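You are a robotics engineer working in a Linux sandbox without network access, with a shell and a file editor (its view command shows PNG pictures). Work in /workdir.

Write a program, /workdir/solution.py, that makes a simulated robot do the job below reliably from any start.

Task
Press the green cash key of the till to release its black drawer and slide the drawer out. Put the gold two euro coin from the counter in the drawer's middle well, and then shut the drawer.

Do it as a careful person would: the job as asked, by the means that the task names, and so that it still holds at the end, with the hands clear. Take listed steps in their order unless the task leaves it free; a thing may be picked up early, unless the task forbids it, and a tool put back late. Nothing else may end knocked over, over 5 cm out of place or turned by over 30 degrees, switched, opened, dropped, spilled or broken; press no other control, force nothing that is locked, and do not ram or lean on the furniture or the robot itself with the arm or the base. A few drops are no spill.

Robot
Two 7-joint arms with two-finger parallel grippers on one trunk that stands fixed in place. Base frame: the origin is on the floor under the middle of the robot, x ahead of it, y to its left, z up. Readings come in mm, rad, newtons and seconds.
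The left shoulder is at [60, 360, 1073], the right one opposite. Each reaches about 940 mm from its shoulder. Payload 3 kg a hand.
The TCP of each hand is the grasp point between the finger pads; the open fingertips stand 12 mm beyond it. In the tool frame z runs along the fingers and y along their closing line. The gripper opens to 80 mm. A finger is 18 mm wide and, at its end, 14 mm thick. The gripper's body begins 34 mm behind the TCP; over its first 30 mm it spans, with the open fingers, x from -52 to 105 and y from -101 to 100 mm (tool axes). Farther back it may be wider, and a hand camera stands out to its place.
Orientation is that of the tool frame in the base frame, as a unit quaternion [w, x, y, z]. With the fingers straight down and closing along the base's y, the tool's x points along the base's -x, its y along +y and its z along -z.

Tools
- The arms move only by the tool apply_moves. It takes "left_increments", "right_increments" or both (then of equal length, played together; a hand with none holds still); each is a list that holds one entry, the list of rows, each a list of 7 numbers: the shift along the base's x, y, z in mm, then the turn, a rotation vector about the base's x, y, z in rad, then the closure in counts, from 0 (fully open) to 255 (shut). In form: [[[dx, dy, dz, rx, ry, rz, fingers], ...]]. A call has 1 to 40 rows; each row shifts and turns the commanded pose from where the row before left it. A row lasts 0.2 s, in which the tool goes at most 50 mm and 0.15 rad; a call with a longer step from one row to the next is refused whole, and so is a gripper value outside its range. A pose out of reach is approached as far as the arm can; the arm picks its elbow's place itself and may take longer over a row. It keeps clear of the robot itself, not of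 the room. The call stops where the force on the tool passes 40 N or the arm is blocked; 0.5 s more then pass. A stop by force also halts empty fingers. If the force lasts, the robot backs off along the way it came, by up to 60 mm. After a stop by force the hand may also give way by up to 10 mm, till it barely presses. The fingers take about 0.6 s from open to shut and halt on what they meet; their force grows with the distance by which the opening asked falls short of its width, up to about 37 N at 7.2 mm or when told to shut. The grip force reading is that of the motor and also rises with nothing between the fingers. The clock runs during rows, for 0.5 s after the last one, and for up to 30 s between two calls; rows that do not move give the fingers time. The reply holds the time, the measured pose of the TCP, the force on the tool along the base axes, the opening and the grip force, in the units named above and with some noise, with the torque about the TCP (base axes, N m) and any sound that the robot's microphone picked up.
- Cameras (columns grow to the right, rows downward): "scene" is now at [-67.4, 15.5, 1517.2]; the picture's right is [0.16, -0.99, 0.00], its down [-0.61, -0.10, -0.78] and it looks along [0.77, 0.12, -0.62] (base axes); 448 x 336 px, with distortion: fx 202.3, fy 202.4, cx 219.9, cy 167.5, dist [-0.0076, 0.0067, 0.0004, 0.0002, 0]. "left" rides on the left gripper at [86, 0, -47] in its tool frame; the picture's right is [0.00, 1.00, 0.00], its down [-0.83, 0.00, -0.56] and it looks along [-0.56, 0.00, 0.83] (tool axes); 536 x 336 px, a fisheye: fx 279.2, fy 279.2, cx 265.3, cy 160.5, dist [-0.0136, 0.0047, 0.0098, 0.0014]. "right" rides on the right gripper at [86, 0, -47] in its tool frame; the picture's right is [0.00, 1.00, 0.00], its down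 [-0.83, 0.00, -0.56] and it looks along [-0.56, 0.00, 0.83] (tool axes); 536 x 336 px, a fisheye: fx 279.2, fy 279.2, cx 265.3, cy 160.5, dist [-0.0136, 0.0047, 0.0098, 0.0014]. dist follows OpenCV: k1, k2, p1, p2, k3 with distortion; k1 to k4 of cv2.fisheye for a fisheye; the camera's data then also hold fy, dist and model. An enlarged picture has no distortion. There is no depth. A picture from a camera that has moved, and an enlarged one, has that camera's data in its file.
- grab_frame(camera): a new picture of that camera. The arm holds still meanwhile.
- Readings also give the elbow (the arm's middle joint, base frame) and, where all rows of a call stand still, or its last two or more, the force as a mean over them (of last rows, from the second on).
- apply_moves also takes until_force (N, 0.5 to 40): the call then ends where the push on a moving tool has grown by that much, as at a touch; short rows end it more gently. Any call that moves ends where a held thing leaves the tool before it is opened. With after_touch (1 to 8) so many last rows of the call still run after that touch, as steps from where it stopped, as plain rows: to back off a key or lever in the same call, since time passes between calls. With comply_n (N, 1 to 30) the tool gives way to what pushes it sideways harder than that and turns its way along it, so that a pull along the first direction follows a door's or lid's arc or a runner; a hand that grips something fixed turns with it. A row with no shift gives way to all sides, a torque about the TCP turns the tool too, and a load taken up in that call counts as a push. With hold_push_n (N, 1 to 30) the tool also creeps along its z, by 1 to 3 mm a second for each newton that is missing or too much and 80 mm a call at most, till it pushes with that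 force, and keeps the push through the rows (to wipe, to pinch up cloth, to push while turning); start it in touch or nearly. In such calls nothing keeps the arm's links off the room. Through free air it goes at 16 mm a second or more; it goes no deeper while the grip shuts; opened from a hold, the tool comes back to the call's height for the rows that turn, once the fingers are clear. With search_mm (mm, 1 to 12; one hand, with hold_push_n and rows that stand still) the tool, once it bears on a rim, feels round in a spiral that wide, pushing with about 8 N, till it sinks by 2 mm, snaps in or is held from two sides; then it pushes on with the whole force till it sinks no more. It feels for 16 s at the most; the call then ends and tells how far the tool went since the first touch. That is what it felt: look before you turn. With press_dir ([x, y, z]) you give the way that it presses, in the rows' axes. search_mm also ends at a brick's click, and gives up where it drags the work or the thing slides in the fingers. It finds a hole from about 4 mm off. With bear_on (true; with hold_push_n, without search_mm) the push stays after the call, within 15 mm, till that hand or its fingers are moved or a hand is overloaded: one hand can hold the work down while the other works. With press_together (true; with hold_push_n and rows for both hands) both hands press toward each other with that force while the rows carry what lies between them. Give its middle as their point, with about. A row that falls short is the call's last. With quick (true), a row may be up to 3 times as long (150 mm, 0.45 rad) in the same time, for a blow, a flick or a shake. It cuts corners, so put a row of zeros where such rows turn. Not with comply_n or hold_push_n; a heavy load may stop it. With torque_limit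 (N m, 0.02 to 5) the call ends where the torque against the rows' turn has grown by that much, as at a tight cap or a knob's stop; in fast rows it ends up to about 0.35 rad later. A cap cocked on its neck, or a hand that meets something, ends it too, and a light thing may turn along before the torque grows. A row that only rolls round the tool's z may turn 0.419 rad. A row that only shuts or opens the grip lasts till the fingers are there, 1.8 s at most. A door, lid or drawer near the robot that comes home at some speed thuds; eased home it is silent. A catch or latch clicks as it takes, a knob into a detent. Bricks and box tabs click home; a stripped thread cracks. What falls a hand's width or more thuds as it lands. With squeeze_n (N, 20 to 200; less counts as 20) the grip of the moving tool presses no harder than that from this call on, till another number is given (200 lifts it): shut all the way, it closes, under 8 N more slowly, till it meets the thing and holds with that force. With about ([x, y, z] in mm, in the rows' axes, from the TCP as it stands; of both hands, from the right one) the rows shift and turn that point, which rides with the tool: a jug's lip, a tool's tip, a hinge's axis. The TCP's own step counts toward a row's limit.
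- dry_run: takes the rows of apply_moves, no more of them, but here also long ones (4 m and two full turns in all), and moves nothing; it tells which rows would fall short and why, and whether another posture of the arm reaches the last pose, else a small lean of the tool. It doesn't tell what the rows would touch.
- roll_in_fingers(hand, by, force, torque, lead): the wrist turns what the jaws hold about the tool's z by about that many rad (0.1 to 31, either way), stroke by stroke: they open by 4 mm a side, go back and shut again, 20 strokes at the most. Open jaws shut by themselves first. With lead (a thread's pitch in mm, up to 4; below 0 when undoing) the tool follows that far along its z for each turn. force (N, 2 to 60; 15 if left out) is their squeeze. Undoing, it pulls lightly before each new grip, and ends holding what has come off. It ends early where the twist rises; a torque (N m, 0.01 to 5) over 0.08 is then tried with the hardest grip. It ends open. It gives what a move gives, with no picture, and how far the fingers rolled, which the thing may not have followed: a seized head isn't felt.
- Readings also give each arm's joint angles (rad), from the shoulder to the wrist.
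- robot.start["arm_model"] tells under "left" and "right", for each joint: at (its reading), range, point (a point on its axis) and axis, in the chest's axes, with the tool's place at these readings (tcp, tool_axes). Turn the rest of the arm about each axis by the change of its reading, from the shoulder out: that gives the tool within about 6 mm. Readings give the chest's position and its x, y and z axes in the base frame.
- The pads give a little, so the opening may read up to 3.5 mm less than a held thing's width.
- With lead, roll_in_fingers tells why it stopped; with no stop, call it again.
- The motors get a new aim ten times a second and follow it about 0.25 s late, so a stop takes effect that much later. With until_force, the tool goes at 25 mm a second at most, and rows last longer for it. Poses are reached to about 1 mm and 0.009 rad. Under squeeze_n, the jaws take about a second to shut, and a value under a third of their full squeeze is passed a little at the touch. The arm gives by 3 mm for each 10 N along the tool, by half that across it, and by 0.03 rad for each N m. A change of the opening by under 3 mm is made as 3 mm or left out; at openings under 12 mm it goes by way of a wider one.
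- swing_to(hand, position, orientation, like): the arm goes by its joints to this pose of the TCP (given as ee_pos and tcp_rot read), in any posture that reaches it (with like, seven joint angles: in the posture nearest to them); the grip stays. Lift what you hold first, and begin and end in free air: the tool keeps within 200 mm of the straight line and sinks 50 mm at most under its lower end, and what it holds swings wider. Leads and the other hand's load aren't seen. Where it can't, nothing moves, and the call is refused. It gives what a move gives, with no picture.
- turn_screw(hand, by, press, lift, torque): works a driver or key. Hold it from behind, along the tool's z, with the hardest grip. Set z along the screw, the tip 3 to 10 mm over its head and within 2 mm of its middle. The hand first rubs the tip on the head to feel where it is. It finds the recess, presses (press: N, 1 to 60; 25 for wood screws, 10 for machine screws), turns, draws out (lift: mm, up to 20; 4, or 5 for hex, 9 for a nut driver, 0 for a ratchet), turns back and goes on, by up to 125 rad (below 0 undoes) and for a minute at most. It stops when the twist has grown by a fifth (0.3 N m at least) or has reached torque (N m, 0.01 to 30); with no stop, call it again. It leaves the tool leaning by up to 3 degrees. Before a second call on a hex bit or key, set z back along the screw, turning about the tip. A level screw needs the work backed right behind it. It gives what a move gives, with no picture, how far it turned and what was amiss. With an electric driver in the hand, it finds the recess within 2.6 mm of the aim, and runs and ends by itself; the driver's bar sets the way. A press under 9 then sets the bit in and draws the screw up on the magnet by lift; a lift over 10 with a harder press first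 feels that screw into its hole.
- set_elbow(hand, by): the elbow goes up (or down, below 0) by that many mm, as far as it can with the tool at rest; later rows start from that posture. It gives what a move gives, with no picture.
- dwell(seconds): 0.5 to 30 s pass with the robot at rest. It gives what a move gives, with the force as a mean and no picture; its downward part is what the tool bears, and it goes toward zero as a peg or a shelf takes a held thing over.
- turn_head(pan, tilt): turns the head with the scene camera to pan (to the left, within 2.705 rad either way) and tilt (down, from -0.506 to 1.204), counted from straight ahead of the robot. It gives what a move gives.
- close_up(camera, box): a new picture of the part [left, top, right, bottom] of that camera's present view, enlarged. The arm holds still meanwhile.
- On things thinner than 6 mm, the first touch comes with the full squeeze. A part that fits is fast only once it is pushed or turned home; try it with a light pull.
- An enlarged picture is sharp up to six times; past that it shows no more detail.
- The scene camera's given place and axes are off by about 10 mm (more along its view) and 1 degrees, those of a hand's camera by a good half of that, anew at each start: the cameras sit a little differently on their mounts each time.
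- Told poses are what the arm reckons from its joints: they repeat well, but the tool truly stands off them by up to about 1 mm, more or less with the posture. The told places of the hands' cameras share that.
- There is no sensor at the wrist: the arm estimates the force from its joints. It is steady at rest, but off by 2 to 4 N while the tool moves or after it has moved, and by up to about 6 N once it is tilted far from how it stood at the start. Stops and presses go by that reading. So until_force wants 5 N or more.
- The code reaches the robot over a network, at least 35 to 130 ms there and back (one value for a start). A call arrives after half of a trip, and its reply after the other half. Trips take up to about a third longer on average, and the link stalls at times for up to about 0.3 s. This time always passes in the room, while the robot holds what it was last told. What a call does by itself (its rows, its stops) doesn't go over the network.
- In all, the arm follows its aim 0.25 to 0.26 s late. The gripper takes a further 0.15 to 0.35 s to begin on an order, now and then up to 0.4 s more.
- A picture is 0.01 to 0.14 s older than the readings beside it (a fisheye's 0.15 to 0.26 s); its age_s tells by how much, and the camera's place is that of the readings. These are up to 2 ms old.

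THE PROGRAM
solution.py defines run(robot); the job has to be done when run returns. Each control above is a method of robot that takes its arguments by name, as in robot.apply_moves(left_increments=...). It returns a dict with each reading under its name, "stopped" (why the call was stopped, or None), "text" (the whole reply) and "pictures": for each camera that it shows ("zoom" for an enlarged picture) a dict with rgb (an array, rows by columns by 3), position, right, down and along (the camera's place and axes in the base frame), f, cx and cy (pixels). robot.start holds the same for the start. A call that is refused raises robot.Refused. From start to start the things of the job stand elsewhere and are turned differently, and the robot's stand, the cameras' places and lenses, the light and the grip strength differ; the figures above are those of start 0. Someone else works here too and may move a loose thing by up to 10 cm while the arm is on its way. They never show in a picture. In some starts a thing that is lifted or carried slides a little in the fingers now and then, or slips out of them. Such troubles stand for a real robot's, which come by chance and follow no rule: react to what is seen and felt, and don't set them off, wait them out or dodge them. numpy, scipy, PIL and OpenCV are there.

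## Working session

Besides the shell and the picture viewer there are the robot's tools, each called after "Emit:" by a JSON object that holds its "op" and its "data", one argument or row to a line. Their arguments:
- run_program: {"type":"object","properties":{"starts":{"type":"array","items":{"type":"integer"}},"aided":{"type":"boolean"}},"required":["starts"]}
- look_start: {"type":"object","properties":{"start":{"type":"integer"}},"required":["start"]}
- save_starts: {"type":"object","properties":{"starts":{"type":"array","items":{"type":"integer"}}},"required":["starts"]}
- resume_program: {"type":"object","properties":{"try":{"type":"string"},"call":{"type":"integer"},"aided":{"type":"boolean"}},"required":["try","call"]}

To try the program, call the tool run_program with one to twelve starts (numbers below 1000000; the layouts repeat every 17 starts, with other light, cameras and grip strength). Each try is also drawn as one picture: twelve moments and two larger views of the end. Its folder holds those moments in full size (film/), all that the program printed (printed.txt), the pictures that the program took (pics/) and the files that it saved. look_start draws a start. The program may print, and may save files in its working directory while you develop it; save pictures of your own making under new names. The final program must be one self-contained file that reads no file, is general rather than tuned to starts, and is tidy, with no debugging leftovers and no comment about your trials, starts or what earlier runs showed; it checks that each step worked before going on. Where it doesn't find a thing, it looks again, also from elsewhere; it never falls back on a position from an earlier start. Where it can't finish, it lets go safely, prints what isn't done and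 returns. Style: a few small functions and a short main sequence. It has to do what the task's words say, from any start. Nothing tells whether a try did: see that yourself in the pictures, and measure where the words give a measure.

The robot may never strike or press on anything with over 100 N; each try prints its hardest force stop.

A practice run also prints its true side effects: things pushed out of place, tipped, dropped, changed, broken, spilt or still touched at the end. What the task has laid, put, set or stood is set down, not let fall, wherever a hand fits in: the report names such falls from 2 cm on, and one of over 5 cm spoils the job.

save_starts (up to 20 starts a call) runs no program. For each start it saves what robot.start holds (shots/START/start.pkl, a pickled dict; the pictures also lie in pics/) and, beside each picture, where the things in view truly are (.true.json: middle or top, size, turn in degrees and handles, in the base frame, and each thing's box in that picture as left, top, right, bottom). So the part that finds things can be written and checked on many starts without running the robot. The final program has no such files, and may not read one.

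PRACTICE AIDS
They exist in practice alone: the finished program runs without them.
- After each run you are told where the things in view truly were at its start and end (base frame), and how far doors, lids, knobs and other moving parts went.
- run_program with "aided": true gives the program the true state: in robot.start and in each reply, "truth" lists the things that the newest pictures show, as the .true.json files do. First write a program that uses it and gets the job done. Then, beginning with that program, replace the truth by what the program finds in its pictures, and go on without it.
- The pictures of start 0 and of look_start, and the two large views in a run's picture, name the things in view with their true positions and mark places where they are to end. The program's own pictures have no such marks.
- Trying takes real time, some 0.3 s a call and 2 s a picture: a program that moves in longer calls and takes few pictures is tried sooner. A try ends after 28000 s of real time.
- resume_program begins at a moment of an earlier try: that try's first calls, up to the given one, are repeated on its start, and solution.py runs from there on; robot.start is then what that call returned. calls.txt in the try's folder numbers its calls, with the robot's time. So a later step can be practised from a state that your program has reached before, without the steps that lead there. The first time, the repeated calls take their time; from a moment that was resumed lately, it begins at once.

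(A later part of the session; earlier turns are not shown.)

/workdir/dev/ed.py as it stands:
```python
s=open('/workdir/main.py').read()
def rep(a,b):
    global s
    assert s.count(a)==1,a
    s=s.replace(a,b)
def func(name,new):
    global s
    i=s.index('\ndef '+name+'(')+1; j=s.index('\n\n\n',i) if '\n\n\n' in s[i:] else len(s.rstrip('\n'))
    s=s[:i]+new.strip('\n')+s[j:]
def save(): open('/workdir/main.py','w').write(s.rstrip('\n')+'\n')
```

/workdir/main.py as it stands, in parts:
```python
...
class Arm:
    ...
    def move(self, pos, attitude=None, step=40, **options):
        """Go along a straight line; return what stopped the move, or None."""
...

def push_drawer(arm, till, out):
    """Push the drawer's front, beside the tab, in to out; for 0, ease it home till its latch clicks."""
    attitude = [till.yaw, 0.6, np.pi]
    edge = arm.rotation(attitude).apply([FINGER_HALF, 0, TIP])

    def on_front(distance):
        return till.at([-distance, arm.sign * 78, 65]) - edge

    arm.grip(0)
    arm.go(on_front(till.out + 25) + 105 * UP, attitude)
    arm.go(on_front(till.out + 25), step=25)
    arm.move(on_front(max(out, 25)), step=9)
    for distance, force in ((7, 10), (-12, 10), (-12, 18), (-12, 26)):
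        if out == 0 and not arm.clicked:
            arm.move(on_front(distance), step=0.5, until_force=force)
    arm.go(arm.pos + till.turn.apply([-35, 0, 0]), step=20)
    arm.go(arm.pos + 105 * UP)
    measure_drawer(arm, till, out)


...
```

Emit:
{"op": "run_program", "data": {
  "starts": [6025,6026,6027,6028,6029,6030,6031,6032,6033,6034,6035,6036]
}}

```text
start 6025: the program ran to its end; ended at 137 s after 92 calls; force stops 0; side effects: none; picture: runs/051_start6025/film.png
truly, at the start (base frame, mm): cash key middle [884.0, 9.0, 994.0], slid to -0.0 (shut 0.0, open 4.0); cash drawer middle [892.0, 126.0, 884.0], slid to 0.0 (shut 0.0, open 220.0); two euro coin middle [356.0, 41.0, 851.0], turned -83.0 degrees; card reader five key middle [501.0, 294.0, 881.0], slid to -0.0 (shut 0.0, open 2.0); card reader enter key middle [474.0, 270.0, 875.0], slid to -0.0 (shut 0.0, open 2.0); card reader cancel key middle [465.0, 302.0, 875.0], slid to -0.0 (shut 0.0, open 2.0); screw cap middle [535.0, 516.0, 1010.0], turned -83.0 degrees; card reader middle [541.0, 305.0, 876.0], turned -75.0 degrees; bank card middle [419.0, 149.0, 850.0], turned -71.0 degrees; desk bell middle [341.0, 291.0, 881.0], turned -83.0 degrees
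truly, at the end (base frame, mm): cash key middle [884.0, 9.0, 994.0], slid to -0.0 (shut 0.0, open 4.0); cash drawer middle [892.0, 126.0, 884.0], slid to -0.0 (shut 0.0, open 220.0); two euro coin middle [860.0, 123.0, 865.0], turned -84.0 degrees; double zero key middle [874.0, 88.0, 994.0], slid to -0.0 (shut 0.0, open 4.0); zero key middle [870.0, 124.0, 994.0], slid to -0.0 (shut 0.0, open 4.0); two key middle [914.0, 93.0, 994.0], slid to -0.0 (shut 0.0, open 4.0); one key middle [910.0, 129.0, 994.0], slid to -0.0 (shut 0.0, open 4.0); three key middle [918.0, 57.0, 994.0], slid to -0.0 (shut 0.0, open 4.0); till power switch middle [874.0, 215.0, 992.0], turned to -8.0 degrees (shut 8.0, open -8.0); card key middle [924.0, 13.0, 994.0], slid to -0.0 (shut 0.0, open 4.0); five key middle [954.0, 98.0, 994.0], slid to -0.0 (shut 0.0, open 4.0); four key middle [949.0, 133.0, 994.0], slid to -0.0 (shut 0.0, open 4.0); six key middle [958.0, 62.0, 994.0], slid to -0.0 (shut 0.0, open 4.0); plus key middle [963.0, 18.0, 994.0], slid to -0.0 (shut 0.0, open 4.0); screw cap middle [535.0, 516.0, 1010.0], turned -83.0 degrees; eight key middle [993.0, 103.0, 994.0], slid to -0.0 (shut 0.0, open 4.0)
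truly, parts that move: cash key slides from 0 (shut) to 4 (open) mm: -0 at the start, -0 to 3.8 on the way, -0 at the end; cash drawer slides from 0 (shut) to 220 (open) mm: 0 at the start, 0 to 214.1 on the way, -0 at the end; card reader five key slides from 0 (shut) to 2 (open) mm: -0 at the start, -0 to -0 on the way, -0 at the end; card reader enter key slides from 0 (shut) to 2 (open) mm: -0 at the start, -0 to -0 on the way, -0 at the end; card reader cancel key slides from 0 (shut) to 2 (open) mm: -0 at the start, -0 to -0 on the way, -0 at the end; double zero key slides from 0 (shut) to 4 (open) mm: -0 at the start, -0 to -0 on the way, -0 at the end; card key slides from 0 (shut) to 4 (open) mm: -0 at the start, -0 to -0 on the way, -0 at the end; zero key slides from 0 (shut) to 4 (open) mm: -0 at the start, -0 to -0 on the way, -0 at the end
Done: the coin lies in the middle well and the drawer is shut.

start 6026: the program ran to its end; ended at 149 s after 92 calls; force stops 0; side effects: none; picture: runs/051_start6026/film.png
truly, at the start (base frame, mm): cash key middle [908.0, -195.0, 994.0], slid to -0.0 (shut 0.0, open 4.0); cash drawer middle [944.0, -82.0, 884.0], slid to 0.0 (shut 0.0, open 220.0); two euro coin middle [403.0, -39.0, 851.0], turned -97.0 degrees
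truly, at the end (base frame, mm): cash key middle [908.0, -195.0, 994.0], slid to -0.0 (shut 0.0, open 4.0); cash drawer middle [944.0, -82.0, 884.0], slid to -0.0 (shut 0.0, open 220.0); two euro coin middle [905.0, -76.0, 865.0], turned -98.0 degrees; double zero key middle [918.0, -115.0, 994.0], slid to -0.0 (shut 0.0, open 4.0); zero key middle [922.0, -80.0, 994.0], slid to -0.0 (shut 0.0, open 4.0); two key middle [957.0, -120.0, 994.0], slid to -0.0 (shut 0.0, open 4.0); one key middle [961.0, -84.0, 994.0], slid to -0.0 (shut 0.0, open 4.0); three key middle [953.0, -156.0, 994.0], slid to -0.0 (shut 0.0, open 4.0); till power switch middle [947.0, 8.0, 992.0], turned to -8.0 degrees (shut 8.0, open -8.0); card key middle [948.0, -199.0, 994.0], slid to -0.0 (shut 0.0, open 4.0); five key middle [997.0, -125.0, 994.0], slid to -0.0 (shut 0.0, open 4.0); four key middle [1001.0, -89.0, 994.0], slid to -0.0 (shut 0.0, open 4.0); six key middle [993.0, -160.0, 994.0], slid to -0.0 (shut 0.0, open 4.0); plus key middle [988.0, -204.0, 994.0], slid to -0.0 (shut 0.0, open 4.0); eight key middle [1037.0, -129.0, 994.0], slid to -0.0 (shut 0.0, open 4.0); seven key middle [1041.0, -94.0, 994.0], slid to -0.0 (shut 0.0, open 4.0)
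truly, parts that move: cash key slides from 0 (shut) to 4 (open) mm: -0 at the start, -0 to 3.7 on the way, -0 at the end; cash drawer slides from 0 (shut) to 220 (open) mm: 0 at the start, 0 to 216.1 on the way, -0 at the end; double zero key slides from 0 (shut) to 4 (open) mm: -0 at the start, -0 to -0 on the way, -0 at the end; card key slides from 0 (shut) to 4 (open) mm: -0 at the start, -0 to -0 on the way, -0 at the end; three key slides from 0 (shut) to 4 (open) mm: -0 at the start, -0 to -0 on the way, -0 at the end; zero key slides from 0 (shut) to 4 (open) mm: -0 at the start, -0 to -0 on the way, -0 at the end; two key slides from 0 (shut) to 4 (open) mm: -0 at the start, -0 to -0 on the way, -0 at the end; plus key slides from 0 (shut) to 4 (open) mm: -0 at the start, -0 to -0 on the way, -0 at the end
Done: the coin lies in the middle well and the drawer is shut.

start 6027: the program ran to its end; ended at 145 s after 92 calls; force stops 0; side effects: none; picture: runs/051_start6027/film.png
truly, at the start (base frame, mm): cash key middle [851.0, 115.0, 994.0], slid to -0.0 (shut 0.0, open 4.0); cash drawer middle [862.0, 232.0, 884.0], slid to 0.0 (shut 0.0, open 220.0); two euro coin middle [324.0, 160.0, 851.0], turned -84.0 degrees; screw cap middle [515.0, 631.0, 1010.0], turned -84.0 degrees; card reader enter key middle [447.0, 386.0, 875.0], slid to -0.0 (shut 0.0, open 2.0); card reader five key middle [475.0, 410.0, 881.0], slid to -0.0 (shut 0.0, open 2.0); card reader cancel key middle [440.0, 418.0, 875.0], slid to -0.0 (shut 0.0, open 2.0); desk bell middle [315.0, 410.0, 881.0], turned -84.0 degrees; card reader middle [515.0, 420.0, 876.0], turned -76.0 degrees; bank card middle [389.0, 267.0, 850.0], turned -72.0 degrees
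truly, at the end (base frame, mm): cash key middle [851.0, 115.0, 994.0], slid to -0.0 (shut 0.0, open 4.0); cash drawer middle [862.0, 232.0, 884.0], slid to -0.0 (shut 0.0, open 220.0); two euro coin middle [824.0, 228.0, 865.0], turned -84.0 degrees; double zero key middle [843.0, 194.0, 994.0], slid to -0.0 (shut 0.0, open 4.0); zero key middle [840.0, 230.0, 994.0], slid to -0.0 (shut 0.0, open 4.0); two key middle [883.0, 198.0, 994.0], slid to -0.0 (shut 0.0, open 4.0); one key middle [880.0, 234.0, 994.0], slid to -0.0 (shut 0.0, open 4.0); three key middle [887.0, 162.0, 994.0], slid to -0.0 (shut 0.0, open 4.0); till power switch middle [846.0, 321.0, 992.0], turned to -8.0 degrees (shut 8.0, open -8.0); card key middle [891.0, 118.0, 994.0], slid to -0.0 (shut 0.0, open 4.0); five key middle [923.0, 202.0, 994.0], slid to -0.0 (shut 0.0, open 4.0); four key middle [919.0, 238.0, 994.0], slid to -0.0 (shut 0.0, open 4.0); six key middle [926.0, 166.0, 994.0], slid to -0.0 (shut 0.0, open 4.0); plus key middle [931.0, 122.0, 994.0], slid to -0.0 (shut 0.0, open 4.0); eight key middle [963.0, 206.0, 994.0], slid to -0.0 (shut 0.0, open 4.0); seven key middle [959.0, 242.0, 994.0], slid to -0.0 (shut 0.0, open 4.0)
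truly, parts that move: cash key slides from 0 (shut) to 4 (open) mm: -0 at the start, -0 to 3.5 on the way, -0 at the end; cash drawer slides from 0 (shut) to 220 (open) mm: 0 at the start, 0 to 215.3 on the way, -0 at the end; card reader enter key slides from 0 (shut) to 2 (open) mm: -0 at the start, -0 to -0 on the way, -0 at the end; card reader five key slides from 0 (shut) to 2 (open) mm: -0 at the start, -0 to -0 on the way, -0 at the end; card reader cancel key slides from 0 (shut) to 2 (open) mm: -0 at the start, -0 to -0 on the way, -0 at the end; card key slides from 0 (shut) to 4 (open) mm: -0 at the start, -0 to -0 on the way, -0 at the end; double zero key slides from 0 (shut) to 4 (open) mm: -0 at the start, -0 to -0 on the way, -0 at the end; three key slides from 0 (shut) to 4 (open) mm: -0 at the start, -0 to -0 on the way, -0 at the end
Done: the coin lies in the middle well and the drawer is shut.

start 6028: the program ran to its end; ended at 143 s after 92 calls; force stops 0; side effects: none; picture: runs/051_start6028/film.png
truly, at the start (base frame, mm): cash key middle [897.0, -187.0, 994.0], slid to -0.0 (shut 0.0, open 4.0); cash drawer middle [932.0, -74.0, 884.0], slid to 0.0 (shut 0.0, open 220.0); two euro coin middle [391.0, -36.0, 851.0], turned -96.0 degrees; screw cap middle [672.0, 387.0, 1010.0], turned -96.0 degrees
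truly, at the end (base frame, mm): cash key middle [897.0, -187.0, 994.0], slid to -0.0 (shut 0.0, open 4.0); cash drawer middle [932.0, -74.0, 884.0], slid to -0.0 (shut 0.0, open 220.0); two euro coin middle [901.0, -71.0, 865.0], turned -96.0 degrees; double zero key middle [906.0, -107.0, 994.0], slid to -0.0 (shut 0.0, open 4.0); zero key middle [910.0, -71.0, 994.0], slid to -0.0 (shut 0.0, open 4.0); two key middle [946.0, -111.0, 994.0], slid to -0.0 (shut 0.0, open 4.0); one key middle [950.0, -76.0, 994.0], slid to -0.0 (shut 0.0, open 4.0); three key middle [942.0, -147.0, 994.0], slid to -0.0 (shut 0.0, open 4.0); till power switch middle [935.0, 16.0, 992.0], turned to -8.0 degrees (shut 8.0, open -8.0); card key middle [937.0, -191.0, 994.0], slid to -0.0 (shut 0.0, open 4.0); five key middle [986.0, -116.0, 994.0], slid to -0.0 (shut 0.0, open 4.0); four key middle [989.0, -80.0, 994.0], slid to -0.0 (shut 0.0, open 4.0); six key middle [982.0, -151.0, 994.0], slid to -0.0 (shut 0.0, open 4.0); plus key middle [977.0, -195.0, 994.0], slid to -0.0 (shut 0.0, open 4.0); eight key middle [1025.0, -120.0, 994.0], slid to -0.0 (shut 0.0, open 4.0); seven key middle [1029.0, -84.0, 994.0], slid to -0.0 (shut 0.0, open 4.0)
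truly, parts that move: cash key slides from 0 (shut) to 4 (open) mm: -0 at the start, -0 to 3.7 on the way, -0 at the end; cash drawer slides from 0 (shut) to 220 (open) mm: 0 at the start, 0 to 216.5 on the way, -0 at the end; double zero key slides from 0 (shut) to 4 (open) mm: -0 at the start, -0 to -0 on the way, -0 at the end; card key slides from 0 (shut) to 4 (open) mm: -0 at the start, -0 to -0 on the way, -0 at the end; three key slides from 0 (shut) to 4 (open) mm: -0 at the start, -0 to -0 on the way, -0 at the end; zero key slides from 0 (shut) to 4 (open) mm: -0 at the start, -0 to -0 on the way, -0 at the end; two key slides from 0 (shut) to 4 (open) mm: -0 at the start, -0 to -0 on the way, -0 at the end; plus key slides from 0 (shut) to 4 (open) mm: -0 at the start, -0 to -0 on the way, -0 at the end
Done: the coin lies in the middle well and the drawer is shut.

start 6029: the program ran to its end; ended at 139 s after 92 calls; force stops 0; side effects: none; picture: runs/051_start6029/film.png
truly, at the start (base frame, mm): cash key middle [917.0, -17.0, 994.0], slid to -0.0 (shut 0.0, open 4.0); cash drawer middle [927.0, 101.0, 884.0], slid to 0.0 (shut 0.0, open 220.0); two euro coin middle [390.0, 25.0, 851.0], turned -84.0 degrees; screw cap middle [577.0, 497.0, 1010.0], turned -84.0 degrees; drum tap middle [922.0, 416.0, 1160.0], turned to 0.0 degrees (shut 0.0, open 90.0); card reader five key middle [539.0, 276.0, 881.0], slid to -0.0 (shut 0.0, open 2.0); screw cap middle [588.0, 589.0, 1010.0], turned -84.0 degrees; card reader middle [579.0, 286.0, 876.0], turned -76.0 degrees; card reader enter key middle [512.0, 252.0, 875.0], slid to -0.0 (shut 0.0, open 2.0); card reader cancel key middle [504.0, 284.0, 875.0], slid to -0.0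 (shut 0.0, open 2.0); empty refill bottle middle [577.0, 497.0, 932.0], turned -84.0 degrees; till power switch middle [911.0, 190.0, 992.0], turned to -8.0 degrees (shut 8.0, open -8.0)
truly, at the end (base frame, mm): cash key middle [917.0, -17.0, 994.0], slid to -0.0 (shut 0.0, open 4.0); cash drawer middle [927.0, 101.0, 884.0], slid to 0.0 (shut 0.0, open 220.0); two euro coin middle [890.0, 95.0, 865.0], turned -84.0 degrees; double zero key middle [909.0, 63.0, 994.0], slid to -0.0 (shut 0.0, open 4.0); zero key middle [905.0, 98.0, 994.0], slid to -0.0 (shut 0.0, open 4.0); two key middle [948.0, 67.0, 994.0], slid to -0.0 (shut 0.0, open 4.0); one key middle [945.0, 103.0, 994.0], slid to -0.0 (shut 0.0, open 4.0); three key middle [952.0, 31.0, 994.0], slid to -0.0 (shut 0.0, open 4.0); till power switch middle [911.0, 190.0, 992.0], turned to -8.0 degrees (shut 8.0, open -8.0); card key middle [957.0, -13.0, 994.0], slid to -0.0 (shut 0.0, open 4.0); five key middle [988.0, 71.0, 994.0], slid to -0.0 (shut 0.0, open 4.0); four key middle [984.0, 107.0, 994.0], slid to -0.0 (shut 0.0, open 4.0); six key middle [992.0, 35.0, 994.0], slid to -0.0 (shut 0.0, open 4.0); plus key middle [996.0, -9.0, 994.0], slid to -0.0 (shut 0.0, open 4.0); eight key middle [1028.0, 75.0, 994.0], slid to -0.0 (shut 0.0, open 4.0); seven key middle [1024.0, 111.0, 994.0], slid to -0.0 (shut 0.0, open 4.0)
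truly, parts that move: cash key slides from 0 (shut) to 4 (open) mm: -0 at the start, -0 to 3.5 on the way, -0 at the end; cash drawer slides from 0 (shut) to 220 (open) mm: 0 at the start, 0 to 215.2 on the way, 0 at the end; drum tap turns from 0 (shut) to 90 (open) degrees: 0 at the start, 0 to 0 on the way, 0 at the end; card reader five key slides from 0 (shut) to 2 (open) mm: -0 at the start, -0 to -0 on the way, -0 at the end; card reader enter key slides from 0 (shut) to 2 (open) mm: -0 at the start, -0 to -0 on the way, -0 at the end; card reader cancel key slides from 0 (shut) to 2 (open) mm: -0 at the start, -0 to -0 on the way, -0 at the end; till power switch turns from 8 (shut) to -8 (open) degrees: -8 at the start, -8 to -8 on the way, -8 at the end; double zero key slides from 0 (shut) to 4 (open) mm: -0 at the start, -0 to -0 on the way, -0 at the end
Done: the coin lies in the middle well and the drawer is shut.

start 6030: the program ran to its end; ended at 153 s after 92 calls; force stops 0; side effects: none; picture: runs/051_start6030/film.png
truly, at the start (base frame, mm): cash key middle [847.0, -47.0, 994.0], slid to -0.0 (shut 0.0, open 4.0); cash drawer middle [868.0, 69.0, 884.0], slid to 0.0 (shut 0.0, open 220.0); two euro coin middle [326.0, 45.0, 851.0], turned -90.0 degrees
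truly, at the end (base frame, mm): cash key middle [847.0, -47.0, 994.0], slid to -0.0 (shut 0.0, open 4.0); cash drawer middle [868.0, 69.0, 884.0], slid to -0.0 (shut 0.0, open 220.0); two euro coin middle [833.0, 69.0, 865.0], turned -90.0 degrees; double zero key middle [846.0, 33.0, 994.0], slid to -0.0 (shut 0.0, open 4.0); zero key middle [846.0, 69.0, 994.0], slid to -0.0 (shut 0.0, open 4.0); two key middle [886.0, 33.0, 994.0], slid to -0.0 (shut 0.0, open 4.0); one key middle [886.0, 69.0, 994.0], slid to -0.0 (shut 0.0, open 4.0); three key middle [887.0, -3.0, 994.0], slid to -0.0 (shut 0.0, open 4.0); till power switch middle [861.0, 159.0, 992.0], turned to -8.0 degrees (shut 8.0, open -8.0); card key middle [887.0, -47.0, 994.0], slid to -0.0 (shut 0.0, open 4.0); five key middle [926.0, 33.0, 994.0], slid to -0.0 (shut 0.0, open 4.0); four key middle [926.0, 69.0, 994.0], slid to -0.0 (shut 0.0, open 4.0); six key middle [927.0, -3.0, 994.0], slid to -0.0 (shut 0.0, open 4.0); plus key middle [927.0, -47.0, 994.0], slid to -0.0 (shut 0.0, open 4.0); screw cap middle [558.0, 497.0, 1010.0], turned -90.0 degrees; eight key middle [966.0, 34.0, 994.0], slid to -0.0 (shut 0.0, open 4.0)
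truly, parts that move: cash key slides from 0 (shut) to 4 (open) mm: -0 at the start, -0 to 3.8 on the way, -0 at the end; cash drawer slides from 0 (shut) to 220 (open) mm: 0 at the start, 0 to 214 on the way, -0 at the end; double zero key slides from 0 (shut) to 4 (open) mm: -0 at the start, -0 to -0 on the way, -0 at the end; card key slides from 0 (shut) to 4 (open) mm: -0 at the start, -0 to -0 on the way, -0 at the end; three key slides from 0 (shut) to 4 (open) mm: -0 at the start, -0 to -0 on the way, -0 at the end; zero key slides from 0 (shut) to 4 (open) mm: -0 at the start, -0 to -0 on the way, -0 at the end; two key slides from 0 (shut) to 4 (open) mm: -0 at the start, -0 to -0 on the way, -0 at the end; plus key slides from 0 (shut) to 4 (open) mm: -0 at the start, -0 to -0 on the way, -0 at the end
Done: the coin lies in the middle well and the drawer is shut.

start 6031: the program ran to its end; ended at 146 s after 92 calls; force stops 0; side effects: none; picture: runs/051_start6031/film.png
truly, at the start (base frame, mm): cash key middle [825.0, -115.0, 994.0], slid to -0.0 (shut 0.0, open 4.0); cash drawer middle [855.0, -1.0, 884.0], slid to 0.0 (shut 0.0, open 220.0); two euro coin middle [313.0, 17.0, 851.0], turned -94.0 degrees; screw cap middle [579.0, 450.0, 1010.0], turned -94.0 degrees; card reader five key middle [503.0, 239.0, 881.0], slid to -0.0 (shut 0.0, open 2.0); card key middle [864.0, -118.0, 994.0], slid to -0.0 (shut 0.0, open 4.0); card reader enter key middle [472.0, 220.0, 875.0], slid to -0.0 (shut 0.0, open 2.0); double zero key middle [830.0, -35.0, 994.0], slid to -0.0 (shut 0.0, open 4.0); card reader cancel key middle [469.0, 253.0, 875.0], slid to -0.0 (shut 0.0, open 2.0); card reader middle [544.0, 242.0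, 876.0], turned -86.0 degrees; three key middle [868.0, -74.0, 994.0], slid to -0.0 (shut 0.0, open 4.0); zero key middle [833.0, 1.0, 994.0], slid to -0.0 (shut 0.0, open 4.0); two key middle [870.0, -38.0, 994.0], slid to -0.0 (shut 0.0, open 4.0); plus key middle [904.0, -120.0, 994.0], slid to -0.0 (shut 0.0, open 4.0); screw cap middle [605.0, 538.0, 1010.0], turned -94.0 degrees; drum tap middle [905.0, 311.0, 1160.0], turned to 0.0 degrees (shut 0.0, open 90.0)
truly, at the end (base frame, mm): cash key middle [825.0, -115.0, 994.0], slid to -0.0 (shut 0.0, open 4.0); cash drawer middle [855.0, -1.0, 884.0], slid to 0.0 (shut 0.0, open 220.0); two euro coin middle [814.0, 3.0, 865.0], turned -94.0 degrees; double zero key middle [830.0, -35.0, 994.0], slid to -0.0 (shut 0.0, open 4.0); zero key middle [833.0, 1.0, 994.0], slid to -0.0 (shut 0.0, open 4.0); two key middle [870.0, -38.0, 994.0], slid to -0.0 (shut 0.0, open 4.0); one key middle [873.0, -2.0, 994.0], slid to -0.0 (shut 0.0, open 4.0); three key middle [868.0, -74.0, 994.0], slid to -0.0 (shut 0.0, open 4.0); till power switch middle [854.0, 90.0, 992.0], turned to -8.0 degrees (shut 8.0, open -8.0); card key middle [864.0, -118.0, 994.0], slid to -0.0 (shut 0.0, open 4.0); five key middle [910.0, -41.0, 994.0], slid to -0.0 (shut 0.0, open 4.0); four key middle [912.0, -5.0, 994.0], slid to -0.0 (shut 0.0, open 4.0); six key middle [907.0, -76.0, 994.0], slid to -0.0 (shut 0.0, open 4.0); plus key middle [904.0, -120.0, 994.0], slid to -0.0 (shut 0.0, open 4.0); screw cap middle [579.0, 450.0, 1010.0], turned -94.0 degrees; eight key middle [950.0, -43.0, 994.0], slid to -0.0 (shut 0.0, open 4.0)
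truly, parts that move: cash key slides from 0 (shut) to 4 (open) mm: -0 at the start, -0 to 3.8 on the way, -0 at the end; cash drawer slides from 0 (shut) to 220 (open) mm: 0 at the start, 0 to 213 on the way, 0 at the end; card reader five key slides from 0 (shut) to 2 (open) mm: -0 at the start, -0 to -0 on the way, -0 at the end; card key slides from 0 (shut) to 4 (open) mm: -0 at the start, -0 to -0 on the way, -0 at the end; card reader enter key slides from 0 (shut) to 2 (open) mm: -0 at the start, -0 to -0 on the way, -0 at the end; double zero key slides from 0 (shut) to 4 (open) mm: -0 at the start, -0 to -0 on the way, -0 at the end; card reader cancel key slides from 0 (shut) to 2 (open) mm: -0 at the start, -0 to -0 on the way, -0 at the end; three key slides from 0 (shut) to 4 (open) mm: -0 at the start, -0 to -0 on the way, -0 at the end
Done: the coin lies in the middle well and the drawer is shut.

start 6032: the program ran to its end; ended at 136 s after 92 calls; force stops 0; side effects: none; picture: runs/051_start6032/film.png
truly, at the start (base frame, mm): cash key middle [870.0, -38.0, 994.0], slid to -0.0 (shut 0.0, open 4.0); cash drawer middle [905.0, 75.0, 884.0], slid to 0.0 (shut 0.0, open 220.0); two euro coin middle [364.0, 117.0, 851.0], turned -97.0 degrees; card reader five key middle [564.0, 330.0, 881.0], slid to -0.0 (shut 0.0, open 2.0); screw cap middle [649.0, 537.0, 1010.0], turned -97.0 degrees; card reader enter key middle [532.0, 313.0, 875.0], slid to -0.0 (shut 0.0, open 2.0); card reader cancel key middle [531.0, 346.0, 875.0], slid to -0.0 (shut 0.0, open 2.0); card reader middle [605.0, 331.0, 876.0], turned -89.0 degrees
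truly, at the end (base frame, mm): cash key middle [870.0, -38.0, 994.0], slid to -0.0 (shut 0.0, open 4.0); cash drawer middle [905.0, 75.0, 884.0], slid to -0.0 (shut 0.0, open 220.0); two euro coin middle [872.0, 79.0, 865.0], turned -97.0 degrees; double zero key middle [879.0, 42.0, 994.0], slid to -0.0 (shut 0.0, open 4.0); zero key middle [883.0, 78.0, 994.0], slid to -0.0 (shut 0.0, open 4.0); two key middle [919.0, 37.0, 994.0], slid to -0.0 (shut 0.0, open 4.0); one key middle [923.0, 73.0, 994.0], slid to -0.0 (shut 0.0, open 4.0); three key middle [915.0, 2.0, 994.0], slid to -0.0 (shut 0.0, open 4.0); till power switch middle [909.0, 165.0, 992.0], turned to -8.0 degrees (shut 8.0, open -8.0); card key middle [910.0, -42.0, 994.0], slid to -0.0 (shut 0.0, open 4.0); five key middle [959.0, 33.0, 994.0], slid to -0.0 (shut 0.0, open 4.0); four key middle [963.0, 69.0, 994.0], slid to -0.0 (shut 0.0, open 4.0); six key middle [954.0, -3.0, 994.0], slid to -0.0 (shut 0.0, open 4.0); plus key middle [949.0, -47.0, 994.0], slid to -0.0 (shut 0.0, open 4.0); eight key middle [998.0, 28.0, 994.0], slid to -0.0 (shut 0.0, open 4.0); seven key middle [1002.0, 64.0, 994.0], slid to -0.0 (shut 0.0, open 4.0)
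truly, parts that move: cash key slides from 0 (shut) to 4 (open) mm: -0 at the start, -0 to 3.7 on the way, -0 at the end; cash drawer slides from 0 (shut) to 220 (open) mm: 0 at the start, 0 to 215.6 on the way, -0 at the end; card reader five key slides from 0 (shut) to 2 (open) mm: -0 at the start, -0 to -0 on the way, -0 at the end; card reader enter key slides from 0 (shut) to 2 (open) mm: -0 at the start, -0 to -0 on the way, -0 at the end; card reader cancel key slides from 0 (shut) to 2 (open) mm: -0 at the start, -0 to -0 on the way, -0 at the end; card key slides from 0 (shut) to 4 (open) mm: -0 at the start, -0 to -0 on the way, -0 at the end; double zero key slides from 0 (shut) to 4 (open) mm: -0 at the start, -0 to -0 on the way, -0 at the end; three key slides from 0 (shut) to 4 (open) mm: -0 at the start, -0 to -0 on the way, -0 at the end
Done: the coin lies in the middle well and the drawer is shut.

start 6033: the program ran to its end; ended at 138 s after 92 calls; force stops 0; side effects: none; picture: runs/051_start6033/film.png
truly, at the start (base frame, mm): cash key middle [833.0, -95.0, 994.0], slid to -0.0 (shut 0.0, open 4.0); cash drawer middle [851.0, 21.0, 884.0], slid to 0.0 (shut 0.0, open 220.0); two euro coin middle [310.0, -16.0, 851.0], turned -88.0 degrees; drum tap middle [869.0, 336.0, 1160.0], turned to 0.0 degrees (shut 0.0, open 90.0); screw cap middle [530.0, 441.0, 1010.0], turned -88.0 degrees; screw cap middle [547.0, 532.0, 1010.0], turned -88.0 degrees; card reader five key middle [476.0, 224.0, 881.0], slid to -0.0 (shut 0.0, open 2.0)
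truly, at the end (base frame, mm): cash key middle [833.0, -95.0, 994.0], slid to -0.0 (shut 0.0, open 4.0); cash drawer middle [851.0, 21.0, 884.0], slid to -0.0 (shut 0.0, open 220.0); two euro coin middle [816.0, 21.0, 865.0], turned -88.0 degrees; double zero key middle [830.0, -15.0, 994.0], slid to -0.0 (shut 0.0, open 4.0); zero key middle [829.0, 21.0, 994.0], slid to -0.0 (shut 0.0, open 4.0); two key middle [870.0, -14.0, 994.0], slid to -0.0 (shut 0.0, open 4.0); one key middle [869.0, 22.0, 994.0], slid to -0.0 (shut 0.0, open 4.0); three key middle [871.0, -50.0, 994.0], slid to -0.0 (shut 0.0, open 4.0); till power switch middle [841.0, 111.0, 992.0], turned to -8.0 degrees (shut 8.0, open -8.0); card key middle [873.0, -94.0, 994.0], slid to -0.0 (shut 0.0, open 4.0); five key middle [910.0, -13.0, 994.0], slid to -0.0 (shut 0.0, open 4.0); four key middle [909.0, 23.0, 994.0], slid to -0.0 (shut 0.0, open 4.0); six key middle [911.0, -49.0, 994.0], slid to -0.0 (shut 0.0, open 4.0); plus key middle [913.0, -93.0, 994.0], slid to -0.0 (shut 0.0, open 4.0); screw cap middle [530.0, 441.0, 1010.0], turned -88.0 degrees; eight key middle [950.0, -11.0, 994.0], slid to -0.0 (shut 0.0, open 4.0)
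truly, parts that move: cash key slides from 0 (shut) to 4 (open) mm: -0 at the start, -0 to 3.9 on the way, -0 at the end; cash drawer slides from 0 (shut) to 220 (open) mm: 0 at the start, 0 to 212.9 on the way, -0 at the end; drum tap turns from 0 (shut) to 90 (open) degrees: 0 at the start, 0 to 0 on the way, 0 at the end; card reader five key slides from 0 (shut) to 2 (open) mm: -0 at the start, -0 to -0 on the way, -0 at the end; double zero key slides from 0 (shut) to 4 (open) mm: -0 at the start, -0 to -0 on the way, -0 at the end; card key slides from 0 (shut) to 4 (open) mm: -0 at the start, -0 to -0 on the way, -0 at the end; three key slides from 0 (shut) to 4 (open) mm: -0 at the start, -0 to -0 on the way, -0 at the end; zero key slides from 0 (shut) to 4 (open) mm: -0 at the start, -0 to -0 on the way, -0 at the end
Done: the coin lies in the middle well and the drawer is shut.

start 6034: the program ran to its end; ended at 142 s after 92 calls; force stops 0; side effects: none; picture: runs/051_start6034/film.png
truly, at the start (base frame, mm): cash key middle [920.0, -69.0, 994.0], slid to -0.0 (shut 0.0, open 4.0); cash drawer middle [944.0, 46.0, 884.0], slid to 0.0 (shut 0.0, open 220.0); two euro coin middle [401.0, 32.0, 851.0], turned -91.0 degrees
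truly, at the end (base frame, mm): cash key middle [920.0, -69.0, 994.0], slid to -0.0 (shut 0.0, open 4.0); cash drawer middle [944.0, 46.0, 884.0], slid to 0.0 (shut 0.0, open 220.0); two euro coin middle [907.0, 46.0, 865.0], turned -91.0 degrees; double zero key middle [921.0, 11.0, 994.0], slid to -0.0 (shut 0.0, open 4.0); zero key middle [922.0, 47.0, 994.0], slid to -0.0 (shut 0.0, open 4.0); two key middle [961.0, 10.0, 994.0], slid to -0.0 (shut 0.0, open 4.0); one key middle [962.0, 46.0, 994.0], slid to -0.0 (shut 0.0, open 4.0); three key middle [961.0, -26.0, 994.0], slid to -0.0 (shut 0.0, open 4.0); till power switch middle [938.0, 136.0, 992.0], turned to -8.0 degrees (shut 8.0, open -8.0); card key middle [960.0, -70.0, 994.0], slid to -0.0 (shut 0.0, open 4.0); five key middle [1001.0, 10.0, 994.0], slid to -0.0 (shut 0.0, open 4.0); four key middle [1002.0, 46.0, 994.0], slid to -0.0 (shut 0.0, open 4.0); six key middle [1001.0, -26.0, 994.0], slid to -0.0 (shut 0.0, open 4.0); plus key middle [1000.0, -70.0, 994.0], slid to -0.0 (shut 0.0, open 4.0); eight key middle [1041.0, 9.0, 994.0], slid to -0.0 (shut 0.0, open 4.0); seven key middle [1042.0, 45.0, 994.0], slid to -0.0 (shut 0.0, open 4.0)
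truly, parts that move: cash key slides from 0 (shut) to 4 (open) mm: -0 at the start, -0 to 3.9 on the way, -0 at the end; cash drawer slides from 0 (shut) to 220 (open) mm: 0 at the start, 0 to 215.8 on the way, 0 at the end; double zero key slides from 0 (shut) to 4 (open) mm: -0 at the start, -0 to -0 on the way, -0 at the end; card key slides from 0 (shut) to 4 (open) mm: -0 at the start, -0 to -0 on the way, -0 at the end; three key slides from 0 (shut) to 4 (open) mm: -0 at the start, -0 to -0 on the way, -0 at the end; zero key slides from 0 (shut) to 4 (open) mm: -0 at the start, -0 to -0 on the way, -0 at the end; two key slides from 0 (shut) to 4 (open) mm: -0 at the start, -0 to -0 on the way, -0 at the end; plus key slides from 0 (shut) to 4 (open) mm: -0 at the start, -0 to -0 on the way, -0 at the end
Done: the coin lies in the middle well and the drawer is shut.

start 6035: the program ran to its end; ended at 138 s after 92 calls; force stops 0; side effects: none; picture: runs/051_start6035/film.png
truly, at the start (base frame, mm): cash key middle [891.0, -8.0, 994.0], slid to -0.0 (shut 0.0, open 4.0); cash drawer middle [905.0, 109.0, 884.0], slid to 0.0 (shut 0.0, open 220.0); two euro coin middle [366.0, 51.0, 851.0], turned -86.0 degrees; screw cap middle [568.0, 516.0, 1010.0], turned -86.0 degrees; card reader five key middle [523.0, 297.0, 881.0], slid to -0.0 (shut 0.0, open 2.0); card reader enter key middle [494.0, 274.0, 875.0], slid to -0.0 (shut 0.0, open 2.0); card reader cancel key middle [488.0, 306.0, 875.0], slid to -0.0 (shut 0.0, open 2.0); card reader middle [563.0, 305.0, 876.0], turned -78.0 degrees; desk bell middle [363.0, 301.0, 881.0], turned -86.0 degrees; screw cap middle [581.0, 607.0, 1010.0], turned -86.0 degrees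; bank card middle [433.0, 156.0, 850.0], turned -74.0 degrees; empty refill bottle middle [568.0, 516.0, 932.0], turned -86.0 degrees
truly, at the end (base frame, mm): cash key middle [891.0, -8.0, 994.0], slid to -0.0 (shut 0.0, open 4.0); cash drawer middle [905.0, 109.0, 884.0], slid to -0.0 (shut 0.0, open 220.0); two euro coin middle [867.0, 107.0, 865.0], turned -86.0 degrees; double zero key middle [885.0, 72.0, 994.0], slid to -0.0 (shut 0.0, open 4.0); zero key middle [883.0, 108.0, 994.0], slid to -0.0 (shut 0.0, open 4.0); two key middle [925.0, 75.0, 994.0], slid to -0.0 (shut 0.0, open 4.0); one key middle [923.0, 111.0, 994.0], slid to -0.0 (shut 0.0, open 4.0); three key middle [928.0, 39.0, 994.0], slid to -0.0 (shut 0.0, open 4.0); till power switch middle [892.0, 199.0, 992.0], turned to -8.0 degrees (shut 8.0, open -8.0); card key middle [931.0, -5.0, 994.0], slid to -0.0 (shut 0.0, open 4.0); five key middle [965.0, 78.0, 994.0], slid to -0.0 (shut 0.0, open 4.0); four key middle [963.0, 113.0, 994.0], slid to -0.0 (shut 0.0, open 4.0); six key middle [968.0, 42.0, 994.0], slid to -0.0 (shut 0.0, open 4.0); plus key middle [971.0, -2.0, 994.0], slid to -0.0 (shut 0.0, open 4.0); eight key middle [1005.0, 80.0, 994.0], slid to -0.0 (shut 0.0, open 4.0); seven key middle [1003.0, 116.0, 994.0], slid to -0.0 (shut 0.0, open 4.0)
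truly, parts that move: cash key slides from 0 (shut) to 4 (open) mm: -0 at the start, -0 to 3.7 on the way, -0 at the end; cash drawer slides from 0 (shut) to 220 (open) mm: 0 at the start, 0 to 214.1 on the way, -0 at the end; card reader five key slides from 0 (shut) to 2 (open) mm: -0 at the start, -0 to -0 on the way, -0 at the end; card reader enter key slides from 0 (shut) to 2 (open) mm: -0 at the start, -0 to -0 on the way, -0 at the end; card reader cancel key slides from 0 (shut) to 2 (open) mm: -0 at the start, -0 to -0 on the way, -0 at the end; double zero key slides from 0 (shut) to 4 (open) mm: -0 at the start, -0 to -0 on the way, -0 at the end; card key slides from 0 (shut) to 4 (open) mm: -0 at the start, -0 to -0 on the way, -0 at the end; three key slides from 0 (shut) to 4 (open) mm: -0 at the start, -0 to -0 on the way, -0 at the end
Done: the coin lies in the middle well and the drawer is shut.

start 6036: the program ran to its end; ended at 136 s after 92 calls; force stops 0; side effects: none; picture: runs/051_start6036/film.png
truly, at the start (base frame, mm): cash key middle [843.0, -33.0, 994.0], slid to -0.0 (shut 0.0, open 4.0); cash drawer middle [857.0, 84.0, 884.0], slid to 0.0 (shut 0.0, open 220.0); two euro coin middle [318.0, 25.0, 851.0], turned -86.0 degrees; screw cap middle [520.0, 491.0, 1010.0], turned -86.0 degrees; card reader five key middle [475.0, 271.0, 881.0], slid to -0.0 (shut 0.0, open 2.0); card reader enter key middle [447.0, 249.0, 875.0], slid to -0.0 (shut 0.0, open 2.0); card reader cancel key middle [440.0, 281.0, 875.0], slid to -0.0 (shut 0.0, open 2.0); card reader middle [515.0, 280.0, 876.0], turned -78.0 degrees; drum tap middle [862.0, 400.0, 1160.0], turned to 0.0 degrees (shut 0.0, open 90.0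); card key middle [883.0, -30.0, 994.0], slid to -0.0 (shut 0.0, open 4.0); double zero key middle [838.0, 47.0, 994.0], slid to -0.0 (shut 0.0, open 4.0); three key middle [880.0, 14.0, 994.0], slid to -0.0 (shut 0.0, open 4.0); screw cap middle [533.0, 582.0, 1010.0], turned -86.0 degrees; zero key middle [835.0, 83.0, 994.0], slid to -0.0 (shut 0.0, open 4.0); two key middle [878.0, 49.0, 994.0], slid to -0.0 (shut 0.0, open 4.0); plus key middle [923.0, -27.0, 994.0], slid to -0.0 (shut 0.0, open 4.0)
truly, at the end (base frame, mm): cash key middle [843.0, -33.0, 994.0], slid to -0.0 (shut 0.0, open 4.0); cash drawer middle [857.0, 84.0, 884.0], slid to -0.0 (shut 0.0, open 220.0); two euro coin middle [818.0, 82.0, 865.0], turned -88.0 degrees; double zero key middle [838.0, 47.0, 994.0], slid to -0.0 (shut 0.0, open 4.0); zero key middle [835.0, 83.0, 994.0], slid to -0.0 (shut 0.0, open 4.0); two key middle [878.0, 49.0, 994.0], slid to -0.0 (shut 0.0, open 4.0); one key middle [875.0, 85.0, 994.0], slid to -0.0 (shut 0.0, open 4.0); three key middle [880.0, 14.0, 994.0], slid to -0.0 (shut 0.0, open 4.0); till power switch middle [844.0, 173.0, 992.0], turned to -8.0 degrees (shut 8.0, open -8.0); card key middle [883.0, -30.0, 994.0], slid to -0.0 (shut 0.0, open 4.0); five key middle [917.0, 52.0, 994.0], slid to -0.0 (shut 0.0, open 4.0); four key middle [915.0, 88.0, 994.0], slid to -0.0 (shut 0.0, open 4.0); six key middle [920.0, 16.0, 994.0], slid to -0.0 (shut 0.0, open 4.0); plus key middle [923.0, -27.0, 994.0], slid to -0.0 (shut 0.0, open 4.0); screw cap middle [520.0, 491.0, 1010.0], turned -86.0 degrees; eight key middle [957.0, 55.0, 994.0], slid to -0.0 (shut 0.0, open 4.0)
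truly, parts that move: cash key slides from 0 (shut) to 4 (open) mm: -0 at the start, -0 to 3.9 on the way, -0 at the end; cash drawer slides from 0 (shut) to 220 (open) mm: 0 at the start, 0 to 213.3 on the way, -0 at the end; card reader five key slides from 0 (shut) to 2 (open) mm: -0 at the start, -0 to -0 on the way, -0 at the end; card reader enter key slides from 0 (shut) to 2 (open) mm: -0 at the start, -0 to -0 on the way, -0 at the end; card reader cancel key slides from 0 (shut) to 2 (open) mm: -0 at the start, -0 to -0 on the way, -0 at the end; drum tap turns from 0 (shut) to 90 (open) degrees: 0 at the start, 0 to 0 on the way, 0 at the end; card key slides from 0 (shut) to 4 (open) mm: -0 at the start, -0 to -0 on the way, -0 at the end; double zero key slides from 0 (shut) to 4 (open) mm: -0 at the start, -0 to -0 on the way, -0 at the end
Done: the coin lies in the middle well and the drawer is shut.
```

```bash
cd /workdir && tail -12 runs/051_start6029/calls.txt && cat > solution.py <<'E'
import numpy as np
def run(robot):
    yaw = np.radians(6)
    d = np.array([np.cos(yaw), np.sin(yaw), 0])
    p0 = np.array(robot.start["right_ee_pos"])
    def step(mm, **o):
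        n = int(abs(mm) * 2)
        r = robot.apply_moves(right_increments=[[[*(d * mm / n), 0, 0, 0, 255]] * n], **o)
        g = robot.grab_frame(camera="right")
        t = [x for x in g.get("truth", []) if "drawer" in str(x)]
        print(round(float((np.array(r["right_ee_pos"]) - p0) @ d), 1), r["right_force"], r.get("heard"), (r["stopped"] or "")[:70],
              {k: v for k, v in t[0].items() if "sli" in k or k == "middle"} if t else None)
    step(8, until_force=10)
    for _ in range(10):
        step(2, until_force=10)
E
```

```text
81 116.2 s apply_moves
82 117.6 s apply_moves
83 119.1 s apply_moves
84 124.5 s apply_moves
85 132.4 s apply_moves
86 133.3 s apply_moves
87 134.5 s apply_moves
88 135.4 s apply_moves
89 136.2 s apply_moves
90 136.2 s grab_frame
91 137.4 s apply_moves
92 138.5 s apply_moves
```

Emit:
{"op": "resume_program", "data": {
  "try": "051_start6029",
  "call": 84,
  "aided": true
}}

```text
start 6029: the program ran to its end; ended at 142 s after 22 calls; force stops 0; side effects: till drawer is still touched; picture: runs/052_start6029/film.png
truly, at the start (base frame, mm): cash key middle [917.0, -17.0, 994.0], slid to -0.0 (shut 0.0, open 4.0); cash drawer middle [927.0, 101.0, 884.0], slid to 0.0 (shut 0.0, open 220.0); two euro coin middle [390.0, 25.0, 851.0], turned -84.0 degrees; screw cap middle [577.0, 497.0, 1010.0], turned -84.0 degrees; drum tap middle [922.0, 416.0, 1160.0], turned to 0.0 degrees (shut 0.0, open 90.0); card reader five key middle [539.0, 276.0, 881.0], slid to -0.0 (shut 0.0, open 2.0); screw cap middle [588.0, 589.0, 1010.0], turned -84.0 degrees; card reader middle [579.0, 286.0, 876.0], turned -76.0 degrees; card reader enter key middle [512.0, 252.0, 875.0], slid to -0.0 (shut 0.0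, open 2.0); card reader cancel key middle [504.0, 284.0, 875.0], slid to -0.0 (shut 0.0, open 2.0); empty refill bottle middle [577.0, 497.0, 932.0], turned -84.0 degrees; till power switch middle [911.0, 190.0, 992.0], turned to -8.0 degrees (shut 8.0, open -8.0)
truly, at the end (base frame, mm): cash key middle [917.0, -17.0, 994.0], slid to -0.0 (shut 0.0, open 4.0); cash drawer middle [927.0, 101.0, 884.0], slid to -0.0 (shut 0.0, open 220.0); two euro coin middle [890.0, 95.0, 865.0], turned -85.0 degrees; double zero key middle [909.0, 63.0, 994.0], slid to -0.0 (shut 0.0, open 4.0); zero key middle [905.0, 98.0, 994.0], slid to -0.0 (shut 0.0, open 4.0); three key middle [952.0, 31.0, 994.0], slid to -0.0 (shut 0.0, open 4.0); card key middle [957.0, -13.0, 994.0], slid to -0.0 (shut 0.0, open 4.0); two key middle [948.0, 67.0, 994.0], slid to -0.0 (shut 0.0, open 4.0); one key middle [945.0, 103.0, 994.0], slid to -0.0 (shut 0.0, open 4.0); six key middle [992.0, 35.0, 994.0], slid to -0.0 (shut 0.0, open 4.0); plus key middle [996.0, -9.0, 994.0], slid to -0.0 (shut 0.0, open 4.0); five key middle [988.0, 71.0, 994.0], slid to -0.0 (shut 0.0, open 4.0); four key middle [984.0, 107.0, 994.0], slid to -0.0 (shut 0.0, open 4.0); till power switch middle [911.0, 190.0, 992.0], turned to -8.0 degrees (shut 8.0, open -8.0); nine key middle [1032.0, 39.0, 994.0], slid to -0.0 (shut 0.0, open 4.0); eight key middle [1028.0, 75.0, 994.0], slid to -0.0 (shut 0.0, open 4.0)
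truly, parts that move: cash key slides from 0 (shut) to 4 (open) mm: -0 at the start, -0 to 3.5 on the way, -0 at the end; cash drawer slides from 0 (shut) to 220 (open) mm: 0 at the start, 0 to 215.2 on the way, -0 at the end; drum tap turns from 0 (shut) to 90 (open) degrees: 0 at the start, 0 to 0 on the way, 0 at the end; card reader five key slides from 0 (shut) to 2 (open) mm: -0 at the start, -0 to -0 on the way, -0 at the end; card reader enter key slides from 0 (shut) to 2 (open) mm: -0 at the start, -0 to -0 on the way, -0 at the end; card reader cancel key slides from 0 (shut) to 2 (open) mm: -0 at the start, -0 to -0 on the way, -0 at the end; till power switch turns from 8 (shut) to -8 (open) degrees: -8 at the start, -8 to -8 on the way, -8 at the end; double zero key slides from 0 (shut) to 4 (open) mm: -0 at the start, -0 to -0 on the way, -0 at the end
8.1 [0.9, -0.9, 2.2] None  {}
10.1 [0.0, -1.4, 2.1] click  {}
12.0 [0.5, -1.1, 3.5] None  {}
14.0 [0.3, -0.7, 1.7] None  {}
16.1 [-0.2, -1.2, 3.5] None  {}
17.9 [0.8, -0.2, 3.4] None  {}
20.3 [0.9, -1.8, 2.1] None  {}
22.1 [1.3, -1.6, 4.6] None  {}
24.3 [0.1, -1.5, 4.7] None  {}
26.3 [1.0, 0.0, 4.1] None  {}
27.7 [-1.2, -1.3, 4.3] None  {}
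```

```bash
cd /workdir && PYTHONPATH=dev python - <<'E'
from ed import *
rep("""    for distance, force in ((7, 10), (-12, 10), (-12, 18), (-12, 26)):
        if out == 0 and not arm.clicked:
            arm.move(on_front(distance), step=0.5, until_force=force)
""","""    if out == 0:
        ease_home(arm, till)
""")
rep('''def push_drawer(arm, till, out):
    """Push the drawer's front, beside the tab, in to out; for 0, ease it home till its latch clicks."""
''','''def ease_home(arm, till):
    """Creep in till the drawer stops; push harder only if its latch has not clicked by then."""
    latched = False
    for force in (10, 10, 18, 26):
        stopped = arm.move(arm.pos + till.turn.apply([19, 0, 0]), step=0.5, until_force=force)
        latched = latched or arm.clicked
        if stopped and latched:
            return


def push_drawer(arm, till, out):
    """Push the drawer's front, beside the tab, in till it stands out by out, and look at the result."""
''')
save()
E
cp main.py dev/main_v12.py; cat main.py dev/trace.py > solution.py; awk 'length>110{print FILENAME": "FNR}' main.py; diff dev/main_v11.py main.py
```

```text
422a423,432
> def ease_home(arm, till):
>     """Creep in till the drawer stops; push harder only if its latch has not clicked by then."""
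>     latched = False
>     for force in (10, 10, 18, 26):
>         stopped = arm.move(arm.pos + till.turn.apply([19, 0, 0]), step=0.5, until_force=force)
>         latched = latched or arm.clicked
>         if stopped and latched:
>             return
> 
> 
424c434
<     """Push the drawer's front, beside the tab, in to out; for 0, ease it home till its latch clicks."""
---
>     """Push the drawer's front, beside the tab, in till it stands out by out, and look at the result."""
435,437c445,446
<     for distance, force in ((7, 10), (-12, 10), (-12, 18), (-12, 26)):
<         if out == 0 and not arm.clicked:
<             arm.move(on_front(distance), step=0.5, until_force=force)
---
>     if out == 0:
>         ease_home(arm, till)
```

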